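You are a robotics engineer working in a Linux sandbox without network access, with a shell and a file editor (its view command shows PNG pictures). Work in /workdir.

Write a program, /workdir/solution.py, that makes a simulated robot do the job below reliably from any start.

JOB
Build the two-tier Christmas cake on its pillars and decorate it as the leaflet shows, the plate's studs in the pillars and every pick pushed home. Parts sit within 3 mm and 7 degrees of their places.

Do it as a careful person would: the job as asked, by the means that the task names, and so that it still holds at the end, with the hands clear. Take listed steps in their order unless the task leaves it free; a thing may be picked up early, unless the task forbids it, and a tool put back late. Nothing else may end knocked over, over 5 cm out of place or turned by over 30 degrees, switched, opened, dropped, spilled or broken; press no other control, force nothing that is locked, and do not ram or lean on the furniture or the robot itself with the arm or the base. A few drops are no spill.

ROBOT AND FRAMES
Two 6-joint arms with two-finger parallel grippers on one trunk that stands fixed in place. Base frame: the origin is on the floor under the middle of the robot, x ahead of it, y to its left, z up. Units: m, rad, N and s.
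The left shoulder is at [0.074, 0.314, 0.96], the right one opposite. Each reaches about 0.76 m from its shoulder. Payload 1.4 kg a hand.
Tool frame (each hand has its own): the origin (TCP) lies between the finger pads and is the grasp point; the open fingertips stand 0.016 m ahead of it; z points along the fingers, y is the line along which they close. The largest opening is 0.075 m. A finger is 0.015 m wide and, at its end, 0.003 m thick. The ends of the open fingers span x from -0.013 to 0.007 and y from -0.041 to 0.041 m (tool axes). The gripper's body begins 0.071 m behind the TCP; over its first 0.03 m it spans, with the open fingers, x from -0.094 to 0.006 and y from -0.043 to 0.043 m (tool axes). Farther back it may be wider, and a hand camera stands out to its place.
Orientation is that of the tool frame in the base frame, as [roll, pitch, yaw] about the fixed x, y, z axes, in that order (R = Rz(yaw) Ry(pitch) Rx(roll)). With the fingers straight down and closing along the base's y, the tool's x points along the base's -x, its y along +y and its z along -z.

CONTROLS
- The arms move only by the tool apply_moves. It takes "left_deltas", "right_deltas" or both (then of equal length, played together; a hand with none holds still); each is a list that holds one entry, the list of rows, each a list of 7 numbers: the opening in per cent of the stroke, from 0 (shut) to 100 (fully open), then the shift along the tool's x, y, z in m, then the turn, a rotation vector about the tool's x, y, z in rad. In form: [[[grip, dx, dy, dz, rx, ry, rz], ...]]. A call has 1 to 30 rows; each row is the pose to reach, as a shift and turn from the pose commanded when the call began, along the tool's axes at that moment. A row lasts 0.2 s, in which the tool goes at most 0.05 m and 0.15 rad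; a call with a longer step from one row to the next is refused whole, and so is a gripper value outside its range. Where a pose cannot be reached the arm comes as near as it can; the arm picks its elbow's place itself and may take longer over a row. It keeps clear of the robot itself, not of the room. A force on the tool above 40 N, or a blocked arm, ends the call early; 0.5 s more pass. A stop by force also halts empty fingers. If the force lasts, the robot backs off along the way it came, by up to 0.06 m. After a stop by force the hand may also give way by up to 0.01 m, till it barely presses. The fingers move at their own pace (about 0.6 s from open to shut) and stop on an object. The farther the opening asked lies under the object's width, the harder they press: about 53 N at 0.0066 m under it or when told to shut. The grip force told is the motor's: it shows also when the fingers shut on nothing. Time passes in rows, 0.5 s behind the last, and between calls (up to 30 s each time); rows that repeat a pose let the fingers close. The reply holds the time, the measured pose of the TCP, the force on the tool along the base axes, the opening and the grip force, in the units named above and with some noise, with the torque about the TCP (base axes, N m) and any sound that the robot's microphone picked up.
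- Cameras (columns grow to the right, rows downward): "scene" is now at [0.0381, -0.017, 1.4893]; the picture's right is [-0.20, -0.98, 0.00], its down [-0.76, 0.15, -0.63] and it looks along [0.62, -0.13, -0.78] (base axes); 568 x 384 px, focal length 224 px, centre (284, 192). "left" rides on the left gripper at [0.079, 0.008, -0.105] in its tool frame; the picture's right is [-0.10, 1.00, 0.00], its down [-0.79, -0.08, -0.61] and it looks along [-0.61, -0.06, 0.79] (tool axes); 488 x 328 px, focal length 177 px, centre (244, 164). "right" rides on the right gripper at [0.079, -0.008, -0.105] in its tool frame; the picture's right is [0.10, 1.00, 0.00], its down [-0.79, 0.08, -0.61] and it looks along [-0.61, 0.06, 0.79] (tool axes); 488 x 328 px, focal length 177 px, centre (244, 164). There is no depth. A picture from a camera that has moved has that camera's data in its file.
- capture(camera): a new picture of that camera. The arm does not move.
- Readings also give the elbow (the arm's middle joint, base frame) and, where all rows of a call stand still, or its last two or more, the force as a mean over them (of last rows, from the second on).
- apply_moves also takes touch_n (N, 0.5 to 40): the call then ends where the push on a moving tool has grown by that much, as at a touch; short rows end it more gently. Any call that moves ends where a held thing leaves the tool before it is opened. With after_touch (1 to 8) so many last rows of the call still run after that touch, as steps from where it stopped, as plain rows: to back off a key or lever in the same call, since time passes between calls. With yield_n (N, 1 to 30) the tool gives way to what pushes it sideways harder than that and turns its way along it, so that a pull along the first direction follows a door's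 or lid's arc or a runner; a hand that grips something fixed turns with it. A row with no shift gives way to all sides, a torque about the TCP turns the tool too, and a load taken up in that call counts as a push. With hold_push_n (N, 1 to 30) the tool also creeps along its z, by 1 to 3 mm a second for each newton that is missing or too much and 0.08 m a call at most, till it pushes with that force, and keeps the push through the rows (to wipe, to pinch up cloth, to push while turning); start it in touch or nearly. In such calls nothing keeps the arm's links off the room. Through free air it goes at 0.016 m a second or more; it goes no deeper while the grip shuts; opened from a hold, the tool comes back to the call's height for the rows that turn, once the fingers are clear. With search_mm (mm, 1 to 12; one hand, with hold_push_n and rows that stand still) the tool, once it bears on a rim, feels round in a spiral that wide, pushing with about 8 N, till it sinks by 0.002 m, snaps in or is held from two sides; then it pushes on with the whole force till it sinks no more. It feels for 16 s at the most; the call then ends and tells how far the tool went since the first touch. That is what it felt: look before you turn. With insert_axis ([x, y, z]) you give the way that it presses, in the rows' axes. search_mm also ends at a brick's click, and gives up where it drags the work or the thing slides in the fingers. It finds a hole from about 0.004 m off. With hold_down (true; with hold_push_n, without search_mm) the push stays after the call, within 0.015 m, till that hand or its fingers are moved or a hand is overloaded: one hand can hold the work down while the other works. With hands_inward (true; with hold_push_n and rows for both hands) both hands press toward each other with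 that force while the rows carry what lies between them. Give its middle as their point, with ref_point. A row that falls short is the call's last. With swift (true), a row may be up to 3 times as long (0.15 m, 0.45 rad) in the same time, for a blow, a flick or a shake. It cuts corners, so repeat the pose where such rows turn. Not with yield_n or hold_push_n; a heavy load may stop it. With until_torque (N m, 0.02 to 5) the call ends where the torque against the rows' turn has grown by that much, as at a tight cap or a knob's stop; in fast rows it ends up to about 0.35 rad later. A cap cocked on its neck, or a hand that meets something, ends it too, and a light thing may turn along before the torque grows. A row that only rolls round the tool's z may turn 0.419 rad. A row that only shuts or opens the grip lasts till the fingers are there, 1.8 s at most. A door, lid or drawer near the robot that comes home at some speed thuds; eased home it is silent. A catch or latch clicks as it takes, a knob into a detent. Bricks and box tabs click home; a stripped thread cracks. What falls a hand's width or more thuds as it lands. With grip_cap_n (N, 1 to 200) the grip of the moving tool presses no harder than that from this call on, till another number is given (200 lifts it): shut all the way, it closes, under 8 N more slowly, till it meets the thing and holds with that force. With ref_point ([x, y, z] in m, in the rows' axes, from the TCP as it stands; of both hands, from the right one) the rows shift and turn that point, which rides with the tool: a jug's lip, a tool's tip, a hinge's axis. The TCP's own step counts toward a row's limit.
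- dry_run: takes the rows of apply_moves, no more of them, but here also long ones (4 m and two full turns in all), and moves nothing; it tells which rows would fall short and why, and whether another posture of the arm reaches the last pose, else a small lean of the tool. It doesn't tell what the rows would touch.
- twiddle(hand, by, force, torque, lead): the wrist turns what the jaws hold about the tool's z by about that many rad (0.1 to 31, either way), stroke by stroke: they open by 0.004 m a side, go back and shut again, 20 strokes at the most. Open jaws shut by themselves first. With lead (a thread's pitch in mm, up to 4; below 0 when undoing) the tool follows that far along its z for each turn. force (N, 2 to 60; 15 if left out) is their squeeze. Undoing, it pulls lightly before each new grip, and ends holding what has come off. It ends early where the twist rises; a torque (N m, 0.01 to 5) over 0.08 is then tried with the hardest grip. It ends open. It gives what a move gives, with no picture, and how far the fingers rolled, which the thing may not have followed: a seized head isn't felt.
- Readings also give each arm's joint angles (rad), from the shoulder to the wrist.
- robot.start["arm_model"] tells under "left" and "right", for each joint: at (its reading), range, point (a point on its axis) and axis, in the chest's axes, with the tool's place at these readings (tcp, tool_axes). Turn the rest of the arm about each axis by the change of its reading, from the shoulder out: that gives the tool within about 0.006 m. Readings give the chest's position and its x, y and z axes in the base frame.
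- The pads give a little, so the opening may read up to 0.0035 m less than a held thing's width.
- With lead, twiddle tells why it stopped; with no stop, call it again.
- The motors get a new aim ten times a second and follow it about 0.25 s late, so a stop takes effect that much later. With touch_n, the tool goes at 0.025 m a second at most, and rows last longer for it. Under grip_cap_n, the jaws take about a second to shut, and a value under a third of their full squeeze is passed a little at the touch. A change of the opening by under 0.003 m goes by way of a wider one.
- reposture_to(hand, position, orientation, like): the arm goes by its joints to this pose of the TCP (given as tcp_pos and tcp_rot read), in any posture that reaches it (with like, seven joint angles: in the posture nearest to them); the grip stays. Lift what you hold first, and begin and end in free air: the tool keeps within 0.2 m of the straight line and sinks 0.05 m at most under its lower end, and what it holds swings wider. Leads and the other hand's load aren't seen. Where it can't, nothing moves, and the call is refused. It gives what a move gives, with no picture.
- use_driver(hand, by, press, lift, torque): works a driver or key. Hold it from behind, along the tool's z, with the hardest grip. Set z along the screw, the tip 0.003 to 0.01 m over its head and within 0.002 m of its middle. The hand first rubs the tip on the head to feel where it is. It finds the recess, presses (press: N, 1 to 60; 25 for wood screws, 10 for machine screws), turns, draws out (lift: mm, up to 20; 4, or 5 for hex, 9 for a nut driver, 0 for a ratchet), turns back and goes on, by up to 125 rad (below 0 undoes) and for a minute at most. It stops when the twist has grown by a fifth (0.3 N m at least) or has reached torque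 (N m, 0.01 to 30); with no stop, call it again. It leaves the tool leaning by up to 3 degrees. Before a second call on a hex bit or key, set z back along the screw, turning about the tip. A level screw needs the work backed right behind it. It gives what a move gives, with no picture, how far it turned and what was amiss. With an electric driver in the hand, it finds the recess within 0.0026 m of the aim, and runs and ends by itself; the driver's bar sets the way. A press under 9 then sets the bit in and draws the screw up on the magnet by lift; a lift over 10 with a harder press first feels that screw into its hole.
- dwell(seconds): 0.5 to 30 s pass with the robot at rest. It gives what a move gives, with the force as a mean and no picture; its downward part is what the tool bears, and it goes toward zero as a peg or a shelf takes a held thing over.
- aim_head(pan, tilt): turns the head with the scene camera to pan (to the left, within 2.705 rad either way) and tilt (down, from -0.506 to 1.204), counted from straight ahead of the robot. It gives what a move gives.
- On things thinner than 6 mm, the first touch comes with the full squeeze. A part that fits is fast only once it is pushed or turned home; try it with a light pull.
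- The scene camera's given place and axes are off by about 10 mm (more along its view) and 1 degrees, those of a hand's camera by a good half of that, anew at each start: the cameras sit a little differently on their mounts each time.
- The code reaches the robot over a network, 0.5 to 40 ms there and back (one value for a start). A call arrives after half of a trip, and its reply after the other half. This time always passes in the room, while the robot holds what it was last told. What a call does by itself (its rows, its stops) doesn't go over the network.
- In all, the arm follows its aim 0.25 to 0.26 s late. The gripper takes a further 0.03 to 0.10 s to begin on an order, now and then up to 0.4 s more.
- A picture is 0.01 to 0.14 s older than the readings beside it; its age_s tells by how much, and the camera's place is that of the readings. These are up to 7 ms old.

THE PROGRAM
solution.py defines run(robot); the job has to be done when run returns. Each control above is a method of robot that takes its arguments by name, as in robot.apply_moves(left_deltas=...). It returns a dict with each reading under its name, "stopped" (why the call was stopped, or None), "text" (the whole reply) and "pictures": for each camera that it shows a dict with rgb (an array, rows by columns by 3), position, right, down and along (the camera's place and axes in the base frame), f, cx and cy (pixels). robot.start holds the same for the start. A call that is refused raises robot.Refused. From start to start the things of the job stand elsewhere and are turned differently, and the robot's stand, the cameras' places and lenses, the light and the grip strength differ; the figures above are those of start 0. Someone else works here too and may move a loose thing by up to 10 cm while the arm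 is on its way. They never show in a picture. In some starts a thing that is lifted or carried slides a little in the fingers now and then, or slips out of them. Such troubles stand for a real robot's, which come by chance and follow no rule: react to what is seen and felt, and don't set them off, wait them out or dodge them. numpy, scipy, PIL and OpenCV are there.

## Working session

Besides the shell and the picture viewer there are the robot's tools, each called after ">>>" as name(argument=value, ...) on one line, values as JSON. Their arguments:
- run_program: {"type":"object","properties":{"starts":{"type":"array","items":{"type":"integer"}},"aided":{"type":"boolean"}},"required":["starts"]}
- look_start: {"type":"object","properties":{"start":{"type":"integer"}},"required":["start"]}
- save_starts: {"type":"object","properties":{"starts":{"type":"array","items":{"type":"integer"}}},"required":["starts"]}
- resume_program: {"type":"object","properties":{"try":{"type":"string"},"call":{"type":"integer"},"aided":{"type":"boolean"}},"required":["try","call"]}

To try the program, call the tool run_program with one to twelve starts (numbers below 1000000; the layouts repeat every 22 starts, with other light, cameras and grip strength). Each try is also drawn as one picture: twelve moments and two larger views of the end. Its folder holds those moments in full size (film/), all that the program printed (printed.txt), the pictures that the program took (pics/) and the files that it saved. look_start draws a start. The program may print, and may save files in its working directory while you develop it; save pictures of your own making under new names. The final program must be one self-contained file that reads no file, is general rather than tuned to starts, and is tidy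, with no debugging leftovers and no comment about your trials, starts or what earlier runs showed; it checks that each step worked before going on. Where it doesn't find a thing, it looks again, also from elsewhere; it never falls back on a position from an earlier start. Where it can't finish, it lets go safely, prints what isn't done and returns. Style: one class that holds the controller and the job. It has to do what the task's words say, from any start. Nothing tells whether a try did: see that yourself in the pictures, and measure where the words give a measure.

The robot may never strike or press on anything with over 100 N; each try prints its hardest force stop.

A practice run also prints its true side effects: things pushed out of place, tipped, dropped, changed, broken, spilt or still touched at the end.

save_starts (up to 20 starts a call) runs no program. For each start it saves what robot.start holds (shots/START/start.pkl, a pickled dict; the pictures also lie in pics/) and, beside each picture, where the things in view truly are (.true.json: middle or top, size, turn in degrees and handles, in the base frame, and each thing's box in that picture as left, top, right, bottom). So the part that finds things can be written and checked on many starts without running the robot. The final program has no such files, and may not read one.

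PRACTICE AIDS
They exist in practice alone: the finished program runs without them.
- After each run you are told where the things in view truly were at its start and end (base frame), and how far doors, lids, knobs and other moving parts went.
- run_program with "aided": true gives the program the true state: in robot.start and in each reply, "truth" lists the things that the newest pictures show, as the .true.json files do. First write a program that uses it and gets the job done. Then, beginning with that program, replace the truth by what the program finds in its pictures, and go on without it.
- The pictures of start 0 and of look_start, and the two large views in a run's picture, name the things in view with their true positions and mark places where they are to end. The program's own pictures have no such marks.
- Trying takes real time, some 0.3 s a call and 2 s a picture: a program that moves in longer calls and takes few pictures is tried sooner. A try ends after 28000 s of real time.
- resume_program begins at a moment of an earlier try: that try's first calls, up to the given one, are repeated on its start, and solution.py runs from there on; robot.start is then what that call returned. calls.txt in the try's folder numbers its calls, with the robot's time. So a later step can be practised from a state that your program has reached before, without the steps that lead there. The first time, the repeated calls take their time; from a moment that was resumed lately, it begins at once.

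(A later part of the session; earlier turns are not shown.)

View /tmp/z.png

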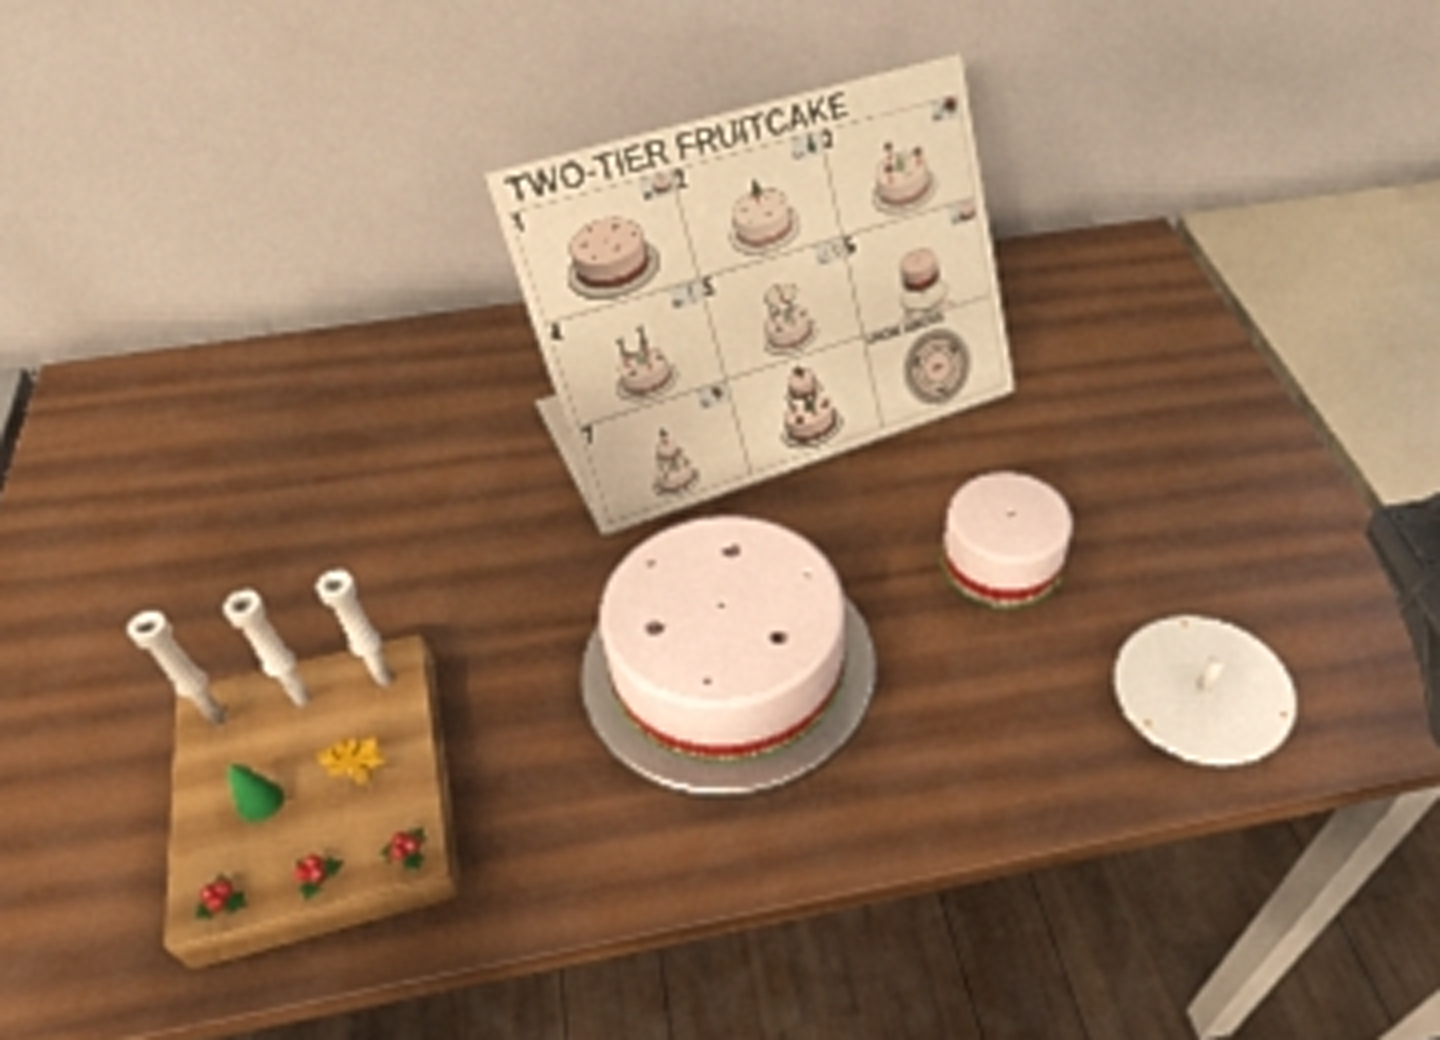

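```bash
cd /workdir; cat > dev/kin.py <<'E'
import numpy as np, pickle
from scipy.spatial.transform import Rotation as Rot
def rv(v): return Rot.from_rotvec(v).as_matrix()
def rodr(a,t):
    x,y,z=a; K=np.array([[0,-z,y],[z,0,-x],[-y,x,0]]); return np.eye(3)+np.sin(t)*K+(1-np.cos(t))*K@K
class Arm:
    def __init__(s,m,chest=(0,0,.96)):
        idx=[0,1,3,4,5,6]
        s.q0=np.array(m['at'])[idx]; s.lim=np.array(m['range'])[idx]
        s.pt=np.array(m['point'])[idx]+chest; s.ax=np.array(m['axis'])[idx]; s.ax/=np.linalg.norm(s.ax,axis=1)[:,None]
        s.tcp=np.array(m['tcp'])+chest; s.R=Rot.from_matrix(np.array(m['tool_axes']).T).as_matrix()
    def fk(s,q):
        R=np.eye(3);t=np.zeros(3);P=[];A=[]
        for i in range(6):
            P.append(R@s.pt[i]+t);A.append(R@s.ax[i])
            r=rodr(s.ax[i],q[i]-s.q0[i]); t=t+R@(s.pt[i]-r@s.pt[i]); R=R@r
        return R@s.tcp+t,R@s.R,np.array(P),np.array(A)
    def ik(s,p,R,q=None,n=60):
        q=s.q0.copy() if q is None else q.copy()
        for i in range(n):
            a,b,P,A=s.fk(q)
            e=np.r_[p-a,0.3*Rot.from_matrix(R@b.T).as_rotvec()]
            if np.linalg.norm(e)<1e-5: break
            J=np.vstack([np.cross(A,a-P).T,0.3*A.T])
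            d=np.linalg.solve(J.T@J+1e-5*np.eye(6),J.T@e); d*=min(1,.4/np.abs(d).max())
            q=np.clip(q+d,s.lim[:,0],s.lim[:,1])
        return q,np.linalg.norm(e)
def tool(yaw,tilt):
    return rodr([0,0,1],yaw)@rodr([0,1,0],-tilt)@np.diag([-1.,1,-1])
if __name__=='__main__':
    st=pickle.load(open('shots/0/start.pkl','rb'))
    L=Arm(st['arm_model']['left']);Rr=Arm(st['arm_model']['right'])
    np.set_printoptions(precision=3,suppress=True)
    print(Rr.fk(np.array([0,0,np.pi/2,0,np.pi/2,0])))
    s1=pickle.load(open('shots/2/start.pkl','rb'))
    for A,h in((L,'left'),(Rr,'right')):
        q=np.array(s1[h+'_joint angles'])[[0,1,3,4,5,6]]
        print(A.fk(q)[0],s1[h+'_tcp_pos'],Rot.from_matrix(A.fk(q)[1]).as_euler('xyz'),s1[h+'_tcp_rot'])
    for name,A,p in [('L cake top',L,[.58,-.04,.85]),('L cake top far',L,[.66,-.1,.85]),('R cake',Rr,[.58,-.04,.85]),('R plate on',Rr,[.58,-.04,.93]),('L pillar',L,[.6,.27,.87]),('L holly',L,[.45,.27,.785]),('L flake top',L,[.6,-.05,1.0]),('L small',L,[.7,-.23,.77]),('R plate',Rr,[.5,-.4,.78])]:
        print(name)
        base=np.arctan2(p[1]-A.pt[0][1],p[0]-A.pt[0][0])
        for dy in range(-150,151,30):
            row=''
            for t in range(-60,91,10):
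                q0=np.array([base*A.ax[0][2],1,2,1,1.57,0])
                q,e=A.ik(np.array(p),tool(base+np.radians(dy),np.radians(t)),q0)
                row+=' %3d'%t if e<1e-3 else '   .'
            print('%5d'%dy,row)
E
python3 dev/kin.py
```

```text
(array([ 0.565, -0.3  ,  1.24 ]), array([[-0., -0.,  1.],
       [ 0.,  1.,  0.],
       [-1.,  0., -0.]]), array([[ 0.06 , -0.3  ,  0.919],
       [ 0.08 , -0.3  ,  0.96 ],
       [ 0.08 , -0.3  ,  1.224],
       [ 0.325, -0.3  ,  1.284],
       [ 0.399, -0.3  ,  1.324],
       [ 0.434, -0.3  ,  1.284]]), array([[ 0.,  0.,  1.],
       [ 0.,  1.,  0.],
       [ 0.,  1.,  0.],
       [ 0.,  1.,  0.],
       [-0.,  0., -1.],
       [ 1., -0., -0.]]))
[0.32  0.229 0.991] [0.3195, 0.2288, 0.9909] [-3.136 -0.008  3.133] [-3.137, -0.007, 3.133]
[ 0.284 -0.421  0.988] [0.2845, -0.4206, 0.9885] [-3.137 -0.012  3.131] [-3.136, -0.01, 3.131]
L cake top
 -150    .   .   .   .   .   .   .   .   .   .   .   .   .   .   .   .
 -120    .   .   .   .   .   .   .   .   .   .   .   .   .   .   .   .
  -90    .   .   .   .   .   .   .   .   .   .   .   .   .   .   .   .
  -60    .   .   .   .   .   .   .   .   .   .   .   .   .  70  80  90
  -30    .   .   .   .   .   .   .   .   .   .  40  50  60  70  80  90
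    0    .   .   .   .   .   .   .   .   .   .  40  50  60  70  80  90
   30    .   .   .   .   .   .   .   .   .   .  40  50  60  70  80  90
   60    .   .   .   .   .   .   .   .   .   .   .   .   .  70  80  90
   90    .   .   .   .   .   .   .   .   .   .   .   .   .   .   .   .
  120    .   .   .   .   .   .   .   .   .   .   .   .   .   .   .   .
  150    .   .   .   .   .   .   .   .   .   .   .   .   .   .   .   .
L cake top far
 -150    .   .   .   .   .   .   .   .   .   .   .   .   .   .   .   .
 -120    .   .   .   .   .   .   .   .   .   .   .   .   .   .   .   .
  -90    .   .   .   .   .   .   .   .   .   .   .   .   .   .   .   .
  -60    .   .   .   .   .   .   .   .   .   .   .   .   .   .   .   .
  -30    .   .   .   .   .   .   .   .   .   .   .   .   .  70  80  90
    0    .   .   .   .   .   .   .   .   .   .   .   .   .  70  80  90
   30    .   .   .   .   .   .   .   .   .   .   .   .   .  70  80  90
   60    .   .   .   .   .   .   .   .   .   .   .   .   .   .   .   .
   90    .   .   .   .   .   .   .   .   .   .   .   .   .   .   .   .
  120    .   .   .   .   .   .   .   .   .   .   .   .   .   .   .   .
  150    .   .   .   .   .   .   .   .   .   .   .   .   .   .   .   .
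R cake
 -150    .   .   .   .   .   .   .   .   .   .   .   .   .   .   .   .
 -120  -60 -50 -40 -30   .   .   .   .   .   .   .   .   .   .   .   .
  -90    .   .   .   .   .   .   .   .   .   .   .   .   .   .   .   .
  -60    .   .   .   .   .   .   .   .   .   .   .  50  60  70  80  90
  -30    .   .   .   .   .   .   .   .   .  30  40  50  60  70  80  90
    0    .   .   .   .   .   .   .   .   .  30  40  50  60  70  80  90
   30    .   .   .   .   .   .   .   .   .  30  40  50  60  70  80  90
   60    .   .   .   .   .   .   .   .   .   .   .  50  60  70  80  90
   90    .   .   .   .   .   .   .   .   .   .   .   .   .   .   .   .
  120  -60 -50 -40 -30   .   .   .   .   .   .   .   .   .   .   .   .
  150    .   .   .   .   .   .   .   .   .   .   .   .   .   .   .   .
R plate on
 -150    .   .   .   .   .   .   .   .   .   .   .   .   .   .   .   .
 -120  -60 -50 -40   .   .   .   .   .   .   .   .   .   .   .   .   .
  -90    .   .   .   .   .   .   .   .   .   .   .   .   .   .   .   .
  -60    .   .   .   .   .   .   .   .   .   .   .   .  60  70  80  90
  -30    .   .   .   .   .   .   .   .   .   .  40  50  60  70  80  90
    0    .   .   .   .   .   .   .   .   .   .  40  50  60  70  80  90
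   30    .   .   .   .   .   .   .   .   .   .  40  50  60  70  80  90
   60    .   .   .   .   .   .   .   .   .   .   .   .  60  70  80  90
   90    .   .   .   .   .   .   .   .   .   .   .   .   .   .   .   .
  120  -60 -50 -40   .   .   .   .   .   .   .   .   .   .   .   .   .
  150    .   .   .   .   .   .   .   .   .   .   .   .   .   .   .   .
L pillar
 -150    .   .   .   .   .   .   .   .   .   .   .   .   .   .   .   .
 -120  -60 -50 -40 -30 -20 -10   .   .   .   .   .   .   .   .   .   .
  -90    .   .   .   .   .   .   .   .   .   .   .   .   .   .   .   .
  -60    .   .   .   .   .   .   .   .   .  30  40  50  60  70  80  90
  -30    .   .   .   .   .   .   .   .  20  30  40  50  60  70  80  90
    0    .   .   .   .   .   .   .   .  20  30  40  50  60  70  80  90
   30    .   .   .   .   .   .   .   .  20  30  40  50  60  70  80  90
   60    .   .   .   .   .   .   .   .   .  30  40  50  60  70  80  90
   90    .   .   .   .   .   .   .   .   .   .   .   .   .   .   .   .
  120  -60 -50 -40 -30 -20 -10   .   .   .   .   .   .   .   .   .   .
  150    .   .   .   .   .   .   .   .   .   .   .   .   .   .   .   .
L holly
 -150    .   .   .   .   .   .   .   .   .   .   .   .   .   .   .   .
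 -120  -60 -50 -40 -30 -20 -10   0   .   .   .   .   .   .   .   .   .
  -90  -60 -50 -40 -30 -20 -10   0  10  20  30  40  50   .   .   .   .
  -60    .   .   . -30 -20 -10   0  10  20  30  40  50  60  70  80   .
  -30    .   .   .   . -20 -10   0  10  20  30  40  50  60  70   .   .
    0    .   .   .   . -20 -10   0  10  20  30  40  50  60  70   .   .
   30    .   .   .   . -20 -10   0  10  20  30  40  50  60  70   .   .
   60    .   .   . -30 -20 -10   0  10  20  30  40  50  60  70  80   .
   90  -60 -50 -40 -30 -20 -10   0  10  20  30  40  50   .   .   .   .
  120  -60 -50 -40 -30 -20 -10   0   .   .   .   .   .   .   .   .   .
  150    .   .   .   .   .   .   .   .   .   .   .   .   .   .   .   .
L flake top
 -150    .   .   .   .   .   .   .   .   .   .   .   .   .   .   .   .
 -120    .   .   .   .   .   .   .   .   .   .   .   .   .   .   .   .
  -90    .   .   .   .   .   .   .   .   .   .   .   .   .   .   .   .
  -60    .   .   .   .   .   .   .   .   .   .   .   .   .   .   .  90
  -30    .   .   .   .   .   .   .   .   .   .   .   .  60  70  80  90
    0    .   .   .   .   .   .   .   .   .   .   .   .  60  70  80  90
   30    .   .   .   .   .   .   .   .   .   .   .   .  60  70  80  90
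   60    .   .   .   .   .   .   .   .   .   .   .   .   .   .   .  90
   90    .   .   .   .   .   .   .   .   .   .   .   .   .   .   .   .
  120    .   .   .   .   .   .   .   .   .   .   .   .   .   .   .   .
  150    .   .   .   .   .   .   .   .   .   .   .   .   .   .   .   .
L small
 -150    .   .   .   .   .   .   .   .   .   .   .   .   .   .   .   .
 -120    .   .   .   .   .   .   .   .   .   .   .   .   .   .   .   .
  -90    .   .   .   .   .   .   .   .   .   .   .   .   .   .   .   .
  -60    .   .   .   .   .   .   .   .   .   .   .   .   .   .   .   .
  -30    .   .   .   .   .   .   .   .   .   .   .   .   .   .   .   .
    0    .   .   .   .   .   .   .   .   .   .   .   .   .   .   .   .
   30    .   .   .   .   .   .   .   .   .   .   .   .   .   .   .   .
   60    .   .   .   .   .   .   .   .   .   .   .   .   .   .   .   .
   90    .   .   .   .   .   .   .   .   .   .   .   .   .   .   .   .
  120    .   .   .   .   .   .   .   .   .   .   .   .   .   .   .   .
  150    .   .   .   .   .   .   .   .   .   .   .   .   .   .   .   .
R plate
 -150    .   .   .   .   .   .   .   .   .   .   .   .   .   .   .   .
 -120  -60 -50 -40 -30 -20 -10   0   .   .   .   .   .   .   .   .   .
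  -90  -60 -50 -40 -30 -20 -10   0  10  20  30  40  50   .   .   .   .
  -60    .   .   .   . -20 -10   0  10  20  30  40  50  60  70  80   .
  -30    .   .   .   .   . -10   0  10  20  30  40  50  60  70  80   .
    0    .   .   .   .   .   .   0  10  20  30  40  50  60  70   .   .
   30    .   .   .   .   . -10   0  10  20  30  40  50  60  70  80   .
   60    .   .   .   . -20 -10   0  10  20  30  40  50  60  70  80   .
   90  -60 -50 -40 -30 -20 -10   0  10  20  30  40  50   .   .   .   .
  120  -60 -50 -40 -30 -20 -10   0   .   .   .   .   .   .   .   .   .
  150    .   .   .   .   .   .   .   .   .   .   .   .   .   .   .   .
```

```bash
cd /workdir; cat > dev/lib.py <<'E'
import numpy as np, pickle, cv2
from scipy.spatial.transform import Rotation as Rot
np.set_printoptions(precision=4,suppress=True,linewidth=200)
def rv(v): return Rot.from_rotvec(v).as_matrix()
def logr(R): return Rot.from_matrix(R).as_rotvec()
def tool(yaw,tilt): return rv([0,0,yaw])@rv([0,-tilt,0])@np.diag([-1.,1,-1])
D=np.radians
class B:
    def __init__(s,robot):
        s.r=robot; s.last=robot.start; s.cmd={}; s.grip={'left':100,'right':100}; s.log=[]
        for h in('left','right'): s.cmd[h]=s.pose(h)
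    def pose(s,h): return np.array(s.last[h+'_tcp_pos']),Rot.from_euler('xyz',s.last[h+'_tcp_rot']).as_matrix()
    def rows(s,h,p,R,g,n):
        p0,R0=s.cmd[h]; d=R0.T@(np.array(p)-p0); w=logr(R0.T@R)
        return [[g,*map(float,d*k/n),*map(float,w*k/n)] for k in range(1,n+1)]
    def go(s,h,p,R=None,g=None,step=.04,hold=0,show=False,**kw):
        p=np.array(p,float)
        if R is None: R=s.cmd[h][1]
        if g is not None: s.grip[h]=g
        p0,R0=s.cmd[h]
        n=int(max(1,np.ceil(np.linalg.norm(p-p0)/step),np.ceil(np.linalg.norm(logr(R0.T@R))/.13)))
        rows=s.rows(h,p,R,s.grip[h],n); rows+=[rows[-1]]*hold
        s.last=s.r.apply_moves(**{h+'_deltas':[rows]},**kw)
        s.cmd[h]=(p,R)
        a,b=s.pose(h)
        print(h,'goal',p,'err',(a-p)*1e3,np.degrees(logr(b@R.T)),'F',s.last[h+'_force'],s.last['stopped'],list(s.last['pictures']) if s.last.get('pictures') else '')
        if show: print(s.last['text'])
        return s.last
    def cap(s,c,tag=''):
        r=s.r.capture(camera=c); r['tag']=tag; r['cmd']=dict(s.cmd); s.log.append(r); return r
    def save(s): pickle.dump(s.log,open('log.pkl','wb'))
BASE={'left':np.array([.06,.3]),'right':np.array([.06,-.3])}
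def polar(h,yaw,r,z): return [BASE[h][0]+r*np.cos(yaw),BASE[h][1]+r*np.sin(yaw),z]
E
cat dev/lib.py > solution.py; cat >> solution.py <<'E'
def run(robot):
    b=B(robot); h='right'
    b.go(h,polar(h,D(0),.45,1.1),tool(0,D(60)),show=True)
    r=b.cap(h); print(r['text']); print(r.keys())
    for z,rr,t in((1.1,.72,80),(1.0,.73,80),(.93,.72,70)):
        for y in (0,12,24):
            b.go(h,polar(h,D(y),rr,z),tool(D(y),D(t)))
            b.cap(h,f'leaf {z} {y}')
    b.go(h,polar(h,D(0),.5,1.05),tool(0,D(50)))
    b.save()
E
```

```text
(no output)
```

>>> run_program(starts=[5], aided=true)

```text
start 5: the program ran to its end; ended at 20 s after 21 calls; force stops 0; side effects: none; picture: runs/003_start5/film.png
truly, at the start (base frame, m): large fruit cake middle [0.564, -0.054, 0.783], turned -108.0 degrees; cake pillar middle [0.577, 0.324, 0.817], turned -85.0 degrees; holly pick middle [0.431, 0.306, 0.773], turned -85.0 degrees; cake pillar middle [0.582, 0.264, 0.817], turned -85.0 degrees; holly pick middle [0.435, 0.248, 0.773], turned -45.0 degrees; cake pillar middle [0.587, 0.204, 0.817], turned -85.0 degrees; holly pick middle [0.438, 0.189, 0.773], turned -5.0 degrees; sugar fir tree middle [0.498, 0.287, 0.792], turned -85.0 degrees; separator plate middle [0.463, -0.41, 0.763], turned -98.0 degrees; small fruit cake middle [0.627, -0.3, 0.77], turned -74.0 degrees; snowflake topper middle [0.504, 0.217, 0.789], turned -85.0 degrees; pillar block middle [0.512, 0.258, 0.758], turned -85.0 degrees
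truly, at the end (base frame, m): large fruit cake middle [0.564, -0.054, 0.783], turned -108.0 degrees; cake pillar middle [0.577, 0.324, 0.817], turned -85.0 degrees; holly pick middle [0.431, 0.306, 0.773], turned -85.0 degrees; cake pillar middle [0.582, 0.264, 0.817], turned -85.0 degrees; holly pick middle [0.435, 0.248, 0.773], turned -45.0 degrees; cake pillar middle [0.587, 0.204, 0.817], turned -85.0 degrees; holly pick middle [0.438, 0.189, 0.773], turned -5.0 degrees; sugar fir tree middle [0.498, 0.287, 0.792], turned -85.0 degrees; separator plate middle [0.463, -0.41, 0.763], turned -98.0 degrees; small fruit cake middle [0.627, -0.3, 0.77], turned -74.0 degrees; snowflake topper middle [0.504, 0.217, 0.789], turned -85.0 degrees; two-tier fruitcake leaflet middle [0.872, -0.15, 0.873], turned -76.0 degrees; pillar block middle [0.512, 0.258, 0.758], turned -85.0 degrees
right goal [ 0.51 -0.3   1.1 ] err [-6.8  1.  -5. ] [-0.0668  2.0161  1.0442] F [-0.3, -1.0, -0.3] None 
time: 2.3
left_tcp_pos: [0.2392, 0.4895, 0.99]
left_tcp_rot: [3.136, -0.005, -3.131]
left_force: [-0.1, 0.3, -0.5]
left_moment: [-0.02, 0.02, 0.01]
left_opening: 0.0749
left_finger_force: 0.1
left_joint angles: [-0.7, 0.08, 0.0, 1.703, 1.358, 1.58, -0.689]
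left_elbow: [0.091, 0.3259, 1.2228]
right_tcp_pos: [0.5032, -0.299, 1.095]
right_tcp_rot: [-3.14, 1.012, -3.122]
right_force: [-0.3, -1.0, -0.3]
right_moment: [-0.02, 0.04, 0.04]
right_opening: 0.0749
right_finger_force: 0.1
right_joint angles: [-0.003, -0.026, 0.0, 1.696, 0.459, 1.553, -0.012]
right_elbow: [0.073, -0.2999, 1.2242]
right joints allow a turn about the tool's z of: [2.094, -2.094]
chest position: [-0.0001, -0.0001, 0.9601]
chest axes: [[1.0, 0.0, 0.0], [0.0, 1.0, 0.0], [0.0, 0.0, 1.0]]
head pan, tilt: [-0.209, 0.904]
taken
dict_keys(['stopped', 'text', 'taken', 'truth', 'pictures', 'tag', 'cmd'])
right goal [ 0.78 -0.3   1.1 ] err [-5.5 -2.4 -3.9] [-0.2494  0.1837  0.1364] F [0.6, -0.5, -0.3] None 
right goal [ 0.7643 -0.1503  1.1   ] err [-5.3663 -1.7964  4.9   ] [ 0.163  -1.1219  0.2106] F [-1.5, 0.2, 0.2] None 
right goal [ 0.7178 -0.0071  1.1   ] err [-5.5527 -0.5504  8.3   ] [ 0.6846 -1.4348  0.2434] F [-0.7, -0.7, -0.5] None 
right goal [ 0.79 -0.3   1.  ] err [-12.1  -1.8  -3.3] [-0.3075  1.2718 -0.1448] F [-5.5, -0.8, -0.3] None 
right goal [ 0.774  -0.1482  1.    ] err [-5.2477  2.0245  6.8   ] [ 0.0145 -0.6269  0.2716] F [-4.3, -2.0, -1.5] None 
right goal [ 0.7269 -0.0031  1.    ] err [-5.4882  3.3823  7.4   ] [ 0.2358 -0.4429  0.3011] F [-5.5, -1.4, -0.7] None 
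right goal [ 0.78 -0.3   0.93] err [-4.2  1.1  6.8] [-0.0322 -0.9894 -0.2919] F [-5.0, -0.3, -1.1] None 
right goal [ 0.7643 -0.1503  0.93  ] err [-4.7663  0.6036  3.7   ] [ 0.3644 -0.4673 -0.0603] F [-5.3, -1.6, 0.2] None 
right goal [ 0.7178 -0.0071  0.93  ] err [-7.2527 -1.2504  2.    ] [ 0.4567  0.0559 -0.0027] F [0.2, 0.1, 1.5] None 
right goal [ 0.56 -0.3   1.05] err [-1.4 -1.   0.3] [ 0.195  -1.1094 -0.6459] F [-1.0, -0.4, -1.1] None
```

```bash
cd /workdir; ls -R runs/003_start5; cat runs/003_start5/calls.txt; python3 - <<'E'
import pickle,cv2,numpy as np
L=pickle.load(open('runs/003_start5/log.pkl','rb'))
print(L[1]['truth'])
ims=[r['pictures']['right']['rgb'][::-1,::-1,::-1] for r in L[1:]]
cv2.imwrite('/tmp/z.png',np.vstack([np.hstack(ims[i*3:i*3+3][::-1]) for i in range(3)]))
E
```

```text
runs/003_start5:
calls.txt
film
film.png
log.pkl
pics
printed.txt
solution.py

runs/003_start5/film:
00_0s.png
01_0s.png
02_6s.png
03_6s.png
04_6s.png
05_12s.png
06_12s.png
07_17s.png
08_17s.png
09_17s.png
10_20s.png
11_20s.png

runs/003_start5/pics:
000_left.json
000_left.png
000_right.json
000_right.png
000_scene.json
000_scene.png
002_right.json
002_right.png
004_right.json
004_right.png
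007_right.json
007_right.png
009_right.json
009_right.png
011_right.json
011_right.png
013_right.json
013_right.png
016_right.json
016_right.png
018_right.json
018_right.png
020_right.json
020_right.png
022_right.json
022_right.png
1 2.3 s apply_moves
2 2.4 s capture
3 4.5 s apply_moves
4 4.6 s capture
5 5.9 s apply_moves
6 6.0 s capture
7 7.3 s apply_moves
8 7.3 s capture
9 9.5 s apply_moves
10 9.5 s capture
11 10.8 s apply_moves
12 10.9 s capture
13 12.2 s apply_moves
14 12.2 s capture
15 14.4 s apply_moves
16 14.4 s capture
17 15.8 s apply_moves
18 15.9 s capture
19 17.2 s apply_moves
20 17.2 s capture
21 19.6 s apply_moves
[{'name': 'large fruit cake', 'centre': [0.564, -0.054, 0.783], 'size': [0.23, 0.23, 0.087], 'yaw': -108.0, 'tilt': 0, 'foot_top_z': [0.74, 0.827]}, {'name': 'cake pillar', 'centre': [0.577, 0.324, 0.817], 'size': [0.022, 0.022, 0.144], 'yaw': -85.0, 'tilt': 0, 'foot_top_z': [0.745, 0.889]}, {'name': 'holly pick', 'centre': [0.431, 0.306, 0.773], 'size': [0.033, 0.032, 0.034], 'yaw': -85.0, 'tilt': 0, 'foot_top_z': [0.756, 0.79]}, {'name': 'cake pillar', 'centre': [0.582, 0.264, 0.817], 'size': [0.022, 0.022, 0.144], 'yaw': -85.0, 'tilt': 0, 'foot_top_z': [0.745, 0.889]}, {'name': 'holly pick', 'centre': [0.435, 0.248, 0.773], 'size': [0.033, 0.032, 0.034], 'yaw': -45.0, 'tilt': 0, 'foot_top_z': [0.756, 0.79]}, {'name': 'cake pillar', 'centre': [0.587, 0.204, 0.817], 'size': [0.022, 0.022, 0.144], 'yaw': -85.0, 'tilt': 0, 'foot_top_z': [0.745, 0.889]}, {'name': 'holly pick', 'centre': [0.438, 0.189, 0.773], 'size': [0.033, 0.032, 0.034], 'yaw': -5.0, 'tilt': 0, 'foot_top_z': [0.756, 0.79]}, {'name': 'sugar fir tree', 'centre': [0.498, 0.287, 0.792], 'size': [0.032, 0.032, 0.072], 'yaw': -85.0, 'tilt': 0, 'foot_top_z': [0.756, 0.828]}, {'name': 'separator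 plate', 'centre': [0.463, -0.41, 0.763], 'size': [0.136, 0.136, 0.047], 'yaw': -98.0, 'tilt': 0, 'foot_top_z': [0.74, 0.787]}, {'name': 'small fruit cake', 'centre': [0.627, -0.3, 0.77], 'size': [0.1, 0.1, 0.06], 'yaw': -74.0, 'tilt': 0, 'foot_top_z': [0.74, 0.8]}, {'name': 'snowflake topper', 'centre': [0.504, 0.217, 0.789], 'size': [0.036, 0.012, 0.067], 'yaw': -85.0, 'tilt': 0, 'foot_top_z': [0.756, 0.823]}, {'name': 'two-tier fruitcake leaflet', 'centre': [0.872, -0.15, 0.873], 'size': [0.42, 0.193, 0.265], 'yaw': -76.0, 'tilt': 0, 'foot_top_z': [0.74, 1.005]}, {'name': 'pillar block', 'centre': [0.512, 0.258, 0.758], 'size': [0.18, 0.21, 0.036], 'yaw': -85.0, 'tilt': 0, 'foot_top_z': [0.74, 0.776]}]
```

View /tmp/z.png

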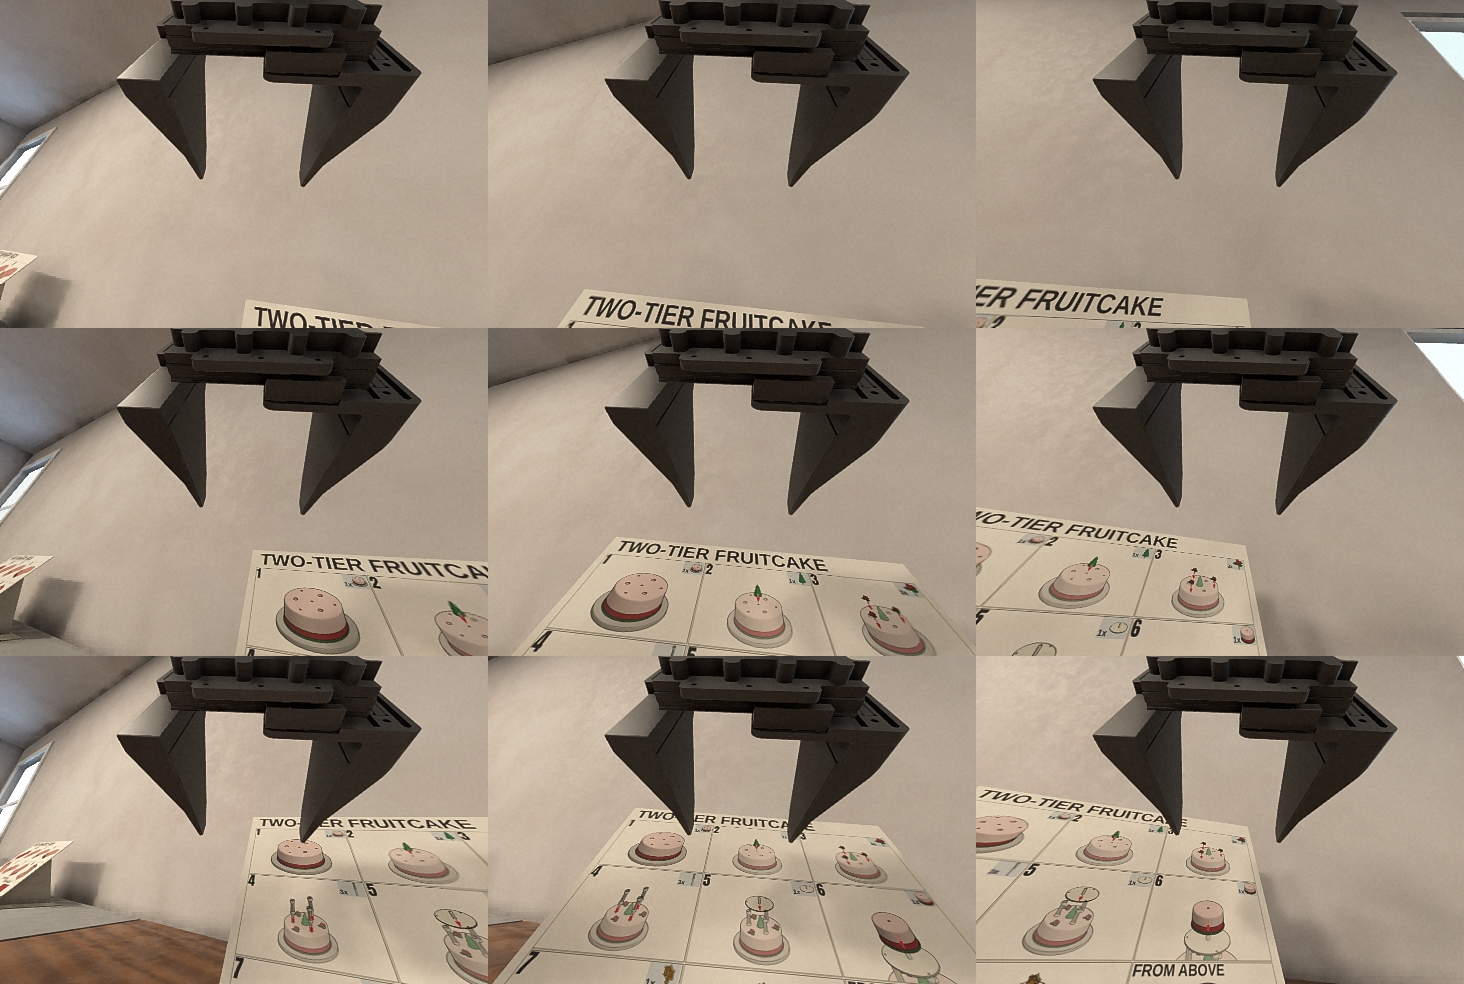

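View /workdir/runs/003_start5/film.png

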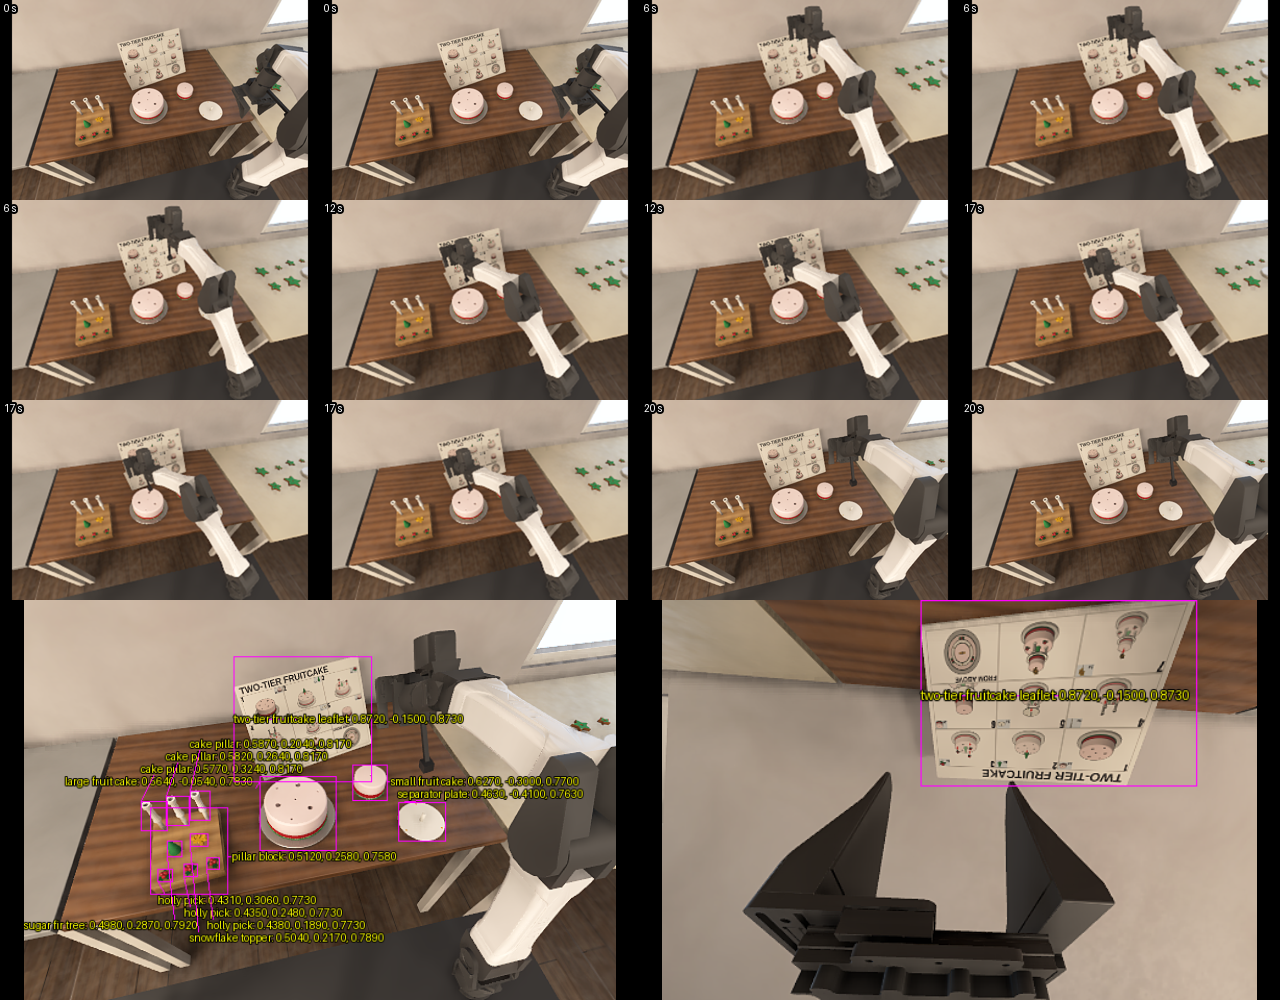

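```bash
cd /workdir; cat dev/lib.py > solution.py; cat >> solution.py <<'E'
def at(h,xy,back,z,tilt,dyaw=0):
    d=np.array(xy)-BASE[h]; y=np.arctan2(d[1],d[0])+D(dyaw)
    return [xy[0]-back*np.cos(y),xy[1]-back*np.sin(y),z],tool(y,D(tilt))
def run(robot):
    b=B(robot); h='right'
    b.go(h,polar(h,D(0),.45,1.0),tool(0,D(50)))
    b.go(h,polar(h,D(11),.68,.95),tool(D(11),D(60)))
    for y,rr,z,ty,t in((11,.70,.87,11,60),(10,.72,.85,0,68),(11,.70,.85,25,65),(11,.715,.84,11,66)):
        b.go(h,polar(h,D(y),rr,z),tool(D(ty),D(t))); b.cap(h,'leaf')
    b.go(h,polar(h,D(11),.68,.95),tool(D(11),D(60)))
    b.go(h,*at(h,(.564,-.054),.08,.92,20)); b.cap(h,'cake')
    b.go(h,*at(h,(.564,-.054),.03,.87,30)); b.cap(h,'cake')
    b.go(h,*at(h,(.564,-.054),.08,.92,20))
    b.go(h,*at(h,(.627,-.3),.05,.87,25)); b.cap(h,'small')
    b.go(h,*at(h,(.627,-.3),.0,.83,45)); b.cap(h,'small')
    b.go(h,*at(h,(.627,-.3),.03,.80,55)); b.cap(h,'small')
    b.go(h,*at(h,(.627,-.3),.05,.87,25))
    b.go(h,*at(h,(.463,-.41),0,.86,0)); b.cap(h,'plate')
    b.go(h,*at(h,(.463,-.41),0,.80,20)); b.cap(h,'plate')
    b.go(h,*at(h,(.463,-.41),-.02,.80,55)); b.cap(h,'plate')
    b.go(h,*at(h,(.463,-.41),0.02,.78,55)); b.cap(h,'plate')
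    b.go(h,*at(h,(.463,-.41),0,.95,20))
    h='left'
    b.go(h,*at(h,(.435,.248),0,.95,10)); b.cap(h,'block')
    b.go(h,*at(h,(.435,.248),0,.82,10)); b.cap(h,'block')
    b.go(h,*at(h,(.435,.248),-.03,.85,45)); b.cap(h,'block')
    b.go(h,*at(h,(.435,.248),-.04,.83,60)); b.cap(h,'block')
    b.go(h,*at(h,(.582,.264),.05,.87,55)); b.cap(h,'block')
    b.go(h,*at(h,(.582,.264),0,.93,40)); b.cap(h,'block')
    b.go(h,*at(h,(.582,.264),0.1,.98,40))
    b.save()
E
cat > dev/mont.py <<'E'
import pickle,cv2,numpy as np,sys
def mont(ims,cols,path='/tmp/z.png',fx=1):
    ims=[cv2.resize(np.ascontiguousarray(i),None,fx=fx,fy=fx,interpolation=cv2.INTER_CUBIC) for i in ims]
    H=max(i.shape[0] for i in ims);W=max(i.shape[1] for i in ims)
    out=np.zeros((H*((len(ims)+cols-1)//cols),W*cols,3),np.uint8)
    for k,i in enumerate(ims): out[k//cols*H:k//cols*H+i.shape[0],k%cols*W:k%cols*W+i.shape[1]]=i
    cv2.imwrite(path,out)
if __name__=='__main__':
    L=pickle.load(open(sys.argv[1]+'/log.pkl','rb'))
    idx=eval(sys.argv[2]); cols=int(sys.argv[3]); fx=float(sys.argv[4])
    ims=[]
    for i in idx:
        c,p=list(L[i]['pictures'].items())[0]
        ims.append(p['rgb'][::-1,::-1,::-1] if c!='scene' else p['rgb'][...,::-1])
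    mont(ims,cols,sys.argv[5] if len(sys.argv)>5 else '/tmp/z.png',fx)
E
```

```text
(no output)
```

>>> run_program(starts=[5], aided=true)

```text
start 5: the program ran to its end; ended at 35 s after 45 calls; force stops 0; side effects: none; picture: runs/004_start5/film.png
truly, at the start (base frame, m): large fruit cake middle [0.564, -0.054, 0.783], turned -108.0 degrees; cake pillar middle [0.577, 0.324, 0.817], turned -85.0 degrees; holly pick middle [0.431, 0.306, 0.773], turned -85.0 degrees; cake pillar middle [0.582, 0.264, 0.817], turned -85.0 degrees; holly pick middle [0.435, 0.248, 0.773], turned -45.0 degrees; cake pillar middle [0.587, 0.204, 0.817], turned -85.0 degrees; holly pick middle [0.438, 0.189, 0.773], turned -5.0 degrees; sugar fir tree middle [0.498, 0.287, 0.792], turned -85.0 degrees; separator plate middle [0.463, -0.41, 0.763], turned -98.0 degrees; small fruit cake middle [0.627, -0.3, 0.77], turned -74.0 degrees; snowflake topper middle [0.504, 0.217, 0.789], turned -85.0 degrees; pillar block middle [0.512, 0.258, 0.758], turned -85.0 degrees
truly, at the end (base frame, m): large fruit cake middle [0.564, -0.054, 0.783], turned -108.0 degrees; cake pillar middle [0.577, 0.324, 0.817], turned -85.0 degrees; holly pick middle [0.431, 0.306, 0.773], turned -85.0 degrees; cake pillar middle [0.582, 0.264, 0.817], turned -85.0 degrees; holly pick middle [0.435, 0.248, 0.773], turned -45.0 degrees; cake pillar middle [0.587, 0.204, 0.817], turned -85.0 degrees; holly pick middle [0.438, 0.189, 0.773], turned -5.0 degrees; sugar fir tree middle [0.498, 0.287, 0.792], turned -85.0 degrees; separator plate middle [0.463, -0.41, 0.763], turned -98.0 degrees; small fruit cake middle [0.627, -0.3, 0.77], turned -74.0 degrees; snowflake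 topper middle [0.504, 0.217, 0.789], turned -85.0 degrees; pillar block middle [0.512, 0.258, 0.758], turned -85.0 degrees
 -3.8   ] [-0.552   1.8673  1.7063] F [-0.6, -0.5, 0.7] None 
right goal [ 0.7471 -0.1664  0.85  ] err [ 2.361  -4.1663 -4.7   ] [ 0.4068 -0.2928 -1.9551] F [0.3, -0.1, -1.2] None 
right goal [ 0.7619 -0.1636  0.84  ] err [-2.5634  3.8716  0.    ] [-0.1891  0.3646  2.1438] F [-4.3, -0.5, 2.1] None 
right goal [ 0.7275 -0.1702  0.95  ] err [8.2935 4.2499 1.1   ] [ 0.0452 -1.4406  0.4074] F [3.5, 1.4, 0.4] None 
right goal [ 0.4921 -0.0891  0.92  ] err [6.9932 4.5908 0.7   ] [ 0.6111 -1.1637  0.6144] F [2.4, 1.1, 0.3] None 
right goal [ 0.537  -0.0672  0.87  ] err [-8.24  -5.341 -1.   ] [-0.9018  2.0209  0.2454] F [-0.2, -0.8, 1.7] None 
right goal [ 0.4921 -0.0891  0.92  ] err [ 4.0932 -0.7092 -2.5   ] [ 0.5061 -0.9601  0.2133] F [-1.9, 0.0, -0.5] None 
right goal [ 0.577 -0.3    0.87 ] err [-3.2 -1.9  0.1] [-0.2398  0.477   0.0956] F [-2.6, -0.1, -0.5] None 
right goal [ 0.627 -0.3    0.83 ] err [-9.9 -0.8 -4.6] [-0.3666  2.7143  0.0951] F [0.0, -0.7, 0.3] None 
right goal [ 0.597 -0.3    0.8  ] err [ 1.4 -1.   2.1] [ 0.1523  0.2246 -0.2771] F [0.6, -0.1, 2.0] None 
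right goal [ 0.577 -0.3    0.87 ] err [12.7  0.3  6.9] [ 0.1737 -3.5911 -0.2275] F [-3.5, 0.0, 0.1] None 
right goal [ 0.463 -0.41   0.86 ] err [ 4.3 -5.4 -0.5] [-0.0457 -0.9384 -0.3496] F [-2.7, 0.9, -0.5] None 
right goal [ 0.463 -0.41   0.8  ] err [-13.8   1.2  -4.9] [1.0546 3.7547 0.1176] F [1.5, -0.3, -1.1] None 
right goal [ 0.4823 -0.4153  0.8   ] err [-9.0942  0.7664 -9.2   ] [0.6157 3.153  0.0902] F [0.0, 0.3, 1.2] None 
right goal [ 0.4437 -0.4047  0.78  ] err [-5.2058  0.4336 -3.    ] [0.2011 1.6029 0.2018] F [0.2, 0.5, 0.4] None 
right goal [ 0.463 -0.41   0.95 ] err [17.1 -3.3  3.1] [-1.1948 -4.54    0.2918] F [-1.1, 0.3, 0.2] None 
left goal [0.435 0.248 0.95 ] err [-6.  -1.8 -0.7] [-0.3143  0.4241 -0.8553] F [-1.8, 0.2, -1.1] None 
left goal [0.435 0.248 0.82 ] err [-7.9 -0.9  3.9] [-0.1174  1.436  -0.2697] F [0.2, 0.7, -0.1] None 
left goal [0.4647 0.2439 0.85  ] err [-4.4157  0.2206 -2.8   ] [ 0.0375  1.3482 -0.0754] F [2.8, -0.4, -0.6] None 
left goal [0.4746 0.2425 0.83  ] err [-8.6209  0.6941 -9.1   ] [0.3836 3.1396 0.048 ] F [-0.4, -0.6, 0.8] None 
left goal [0.5321 0.2674 0.87  ] err [ 8.8815  1.1599 10.4   ] [-0.3498 -3.5984  0.1865] F [-0.9, -0.2, 0.6] None 
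left goal [0.582 0.264 0.93 ] err [13.7 -2.2  8.9] [-0.3524 -4.1032 -0.1033] F [-1.4, 0.5, 0.0] None 
left goal [0.4822 0.2709 0.98  ] err [ 3.963  -3.3802  1.3   ] [-0.0879 -0.9626 -0.4584] F [1.3, -0.3, 0.7] None
```

```bash
cd /workdir; python3 dev/mont.py runs/004_start5 "range(4)" 2 2 /tmp/a.png; python3 dev/mont.py runs/004_start5 "range(4,13)" 3 1.3 /tmp/b.png;python3 dev/mont.py runs/004_start5 "range(13,19)" 3 1.3 /tmp/c.png
```

```text
(no output)
```

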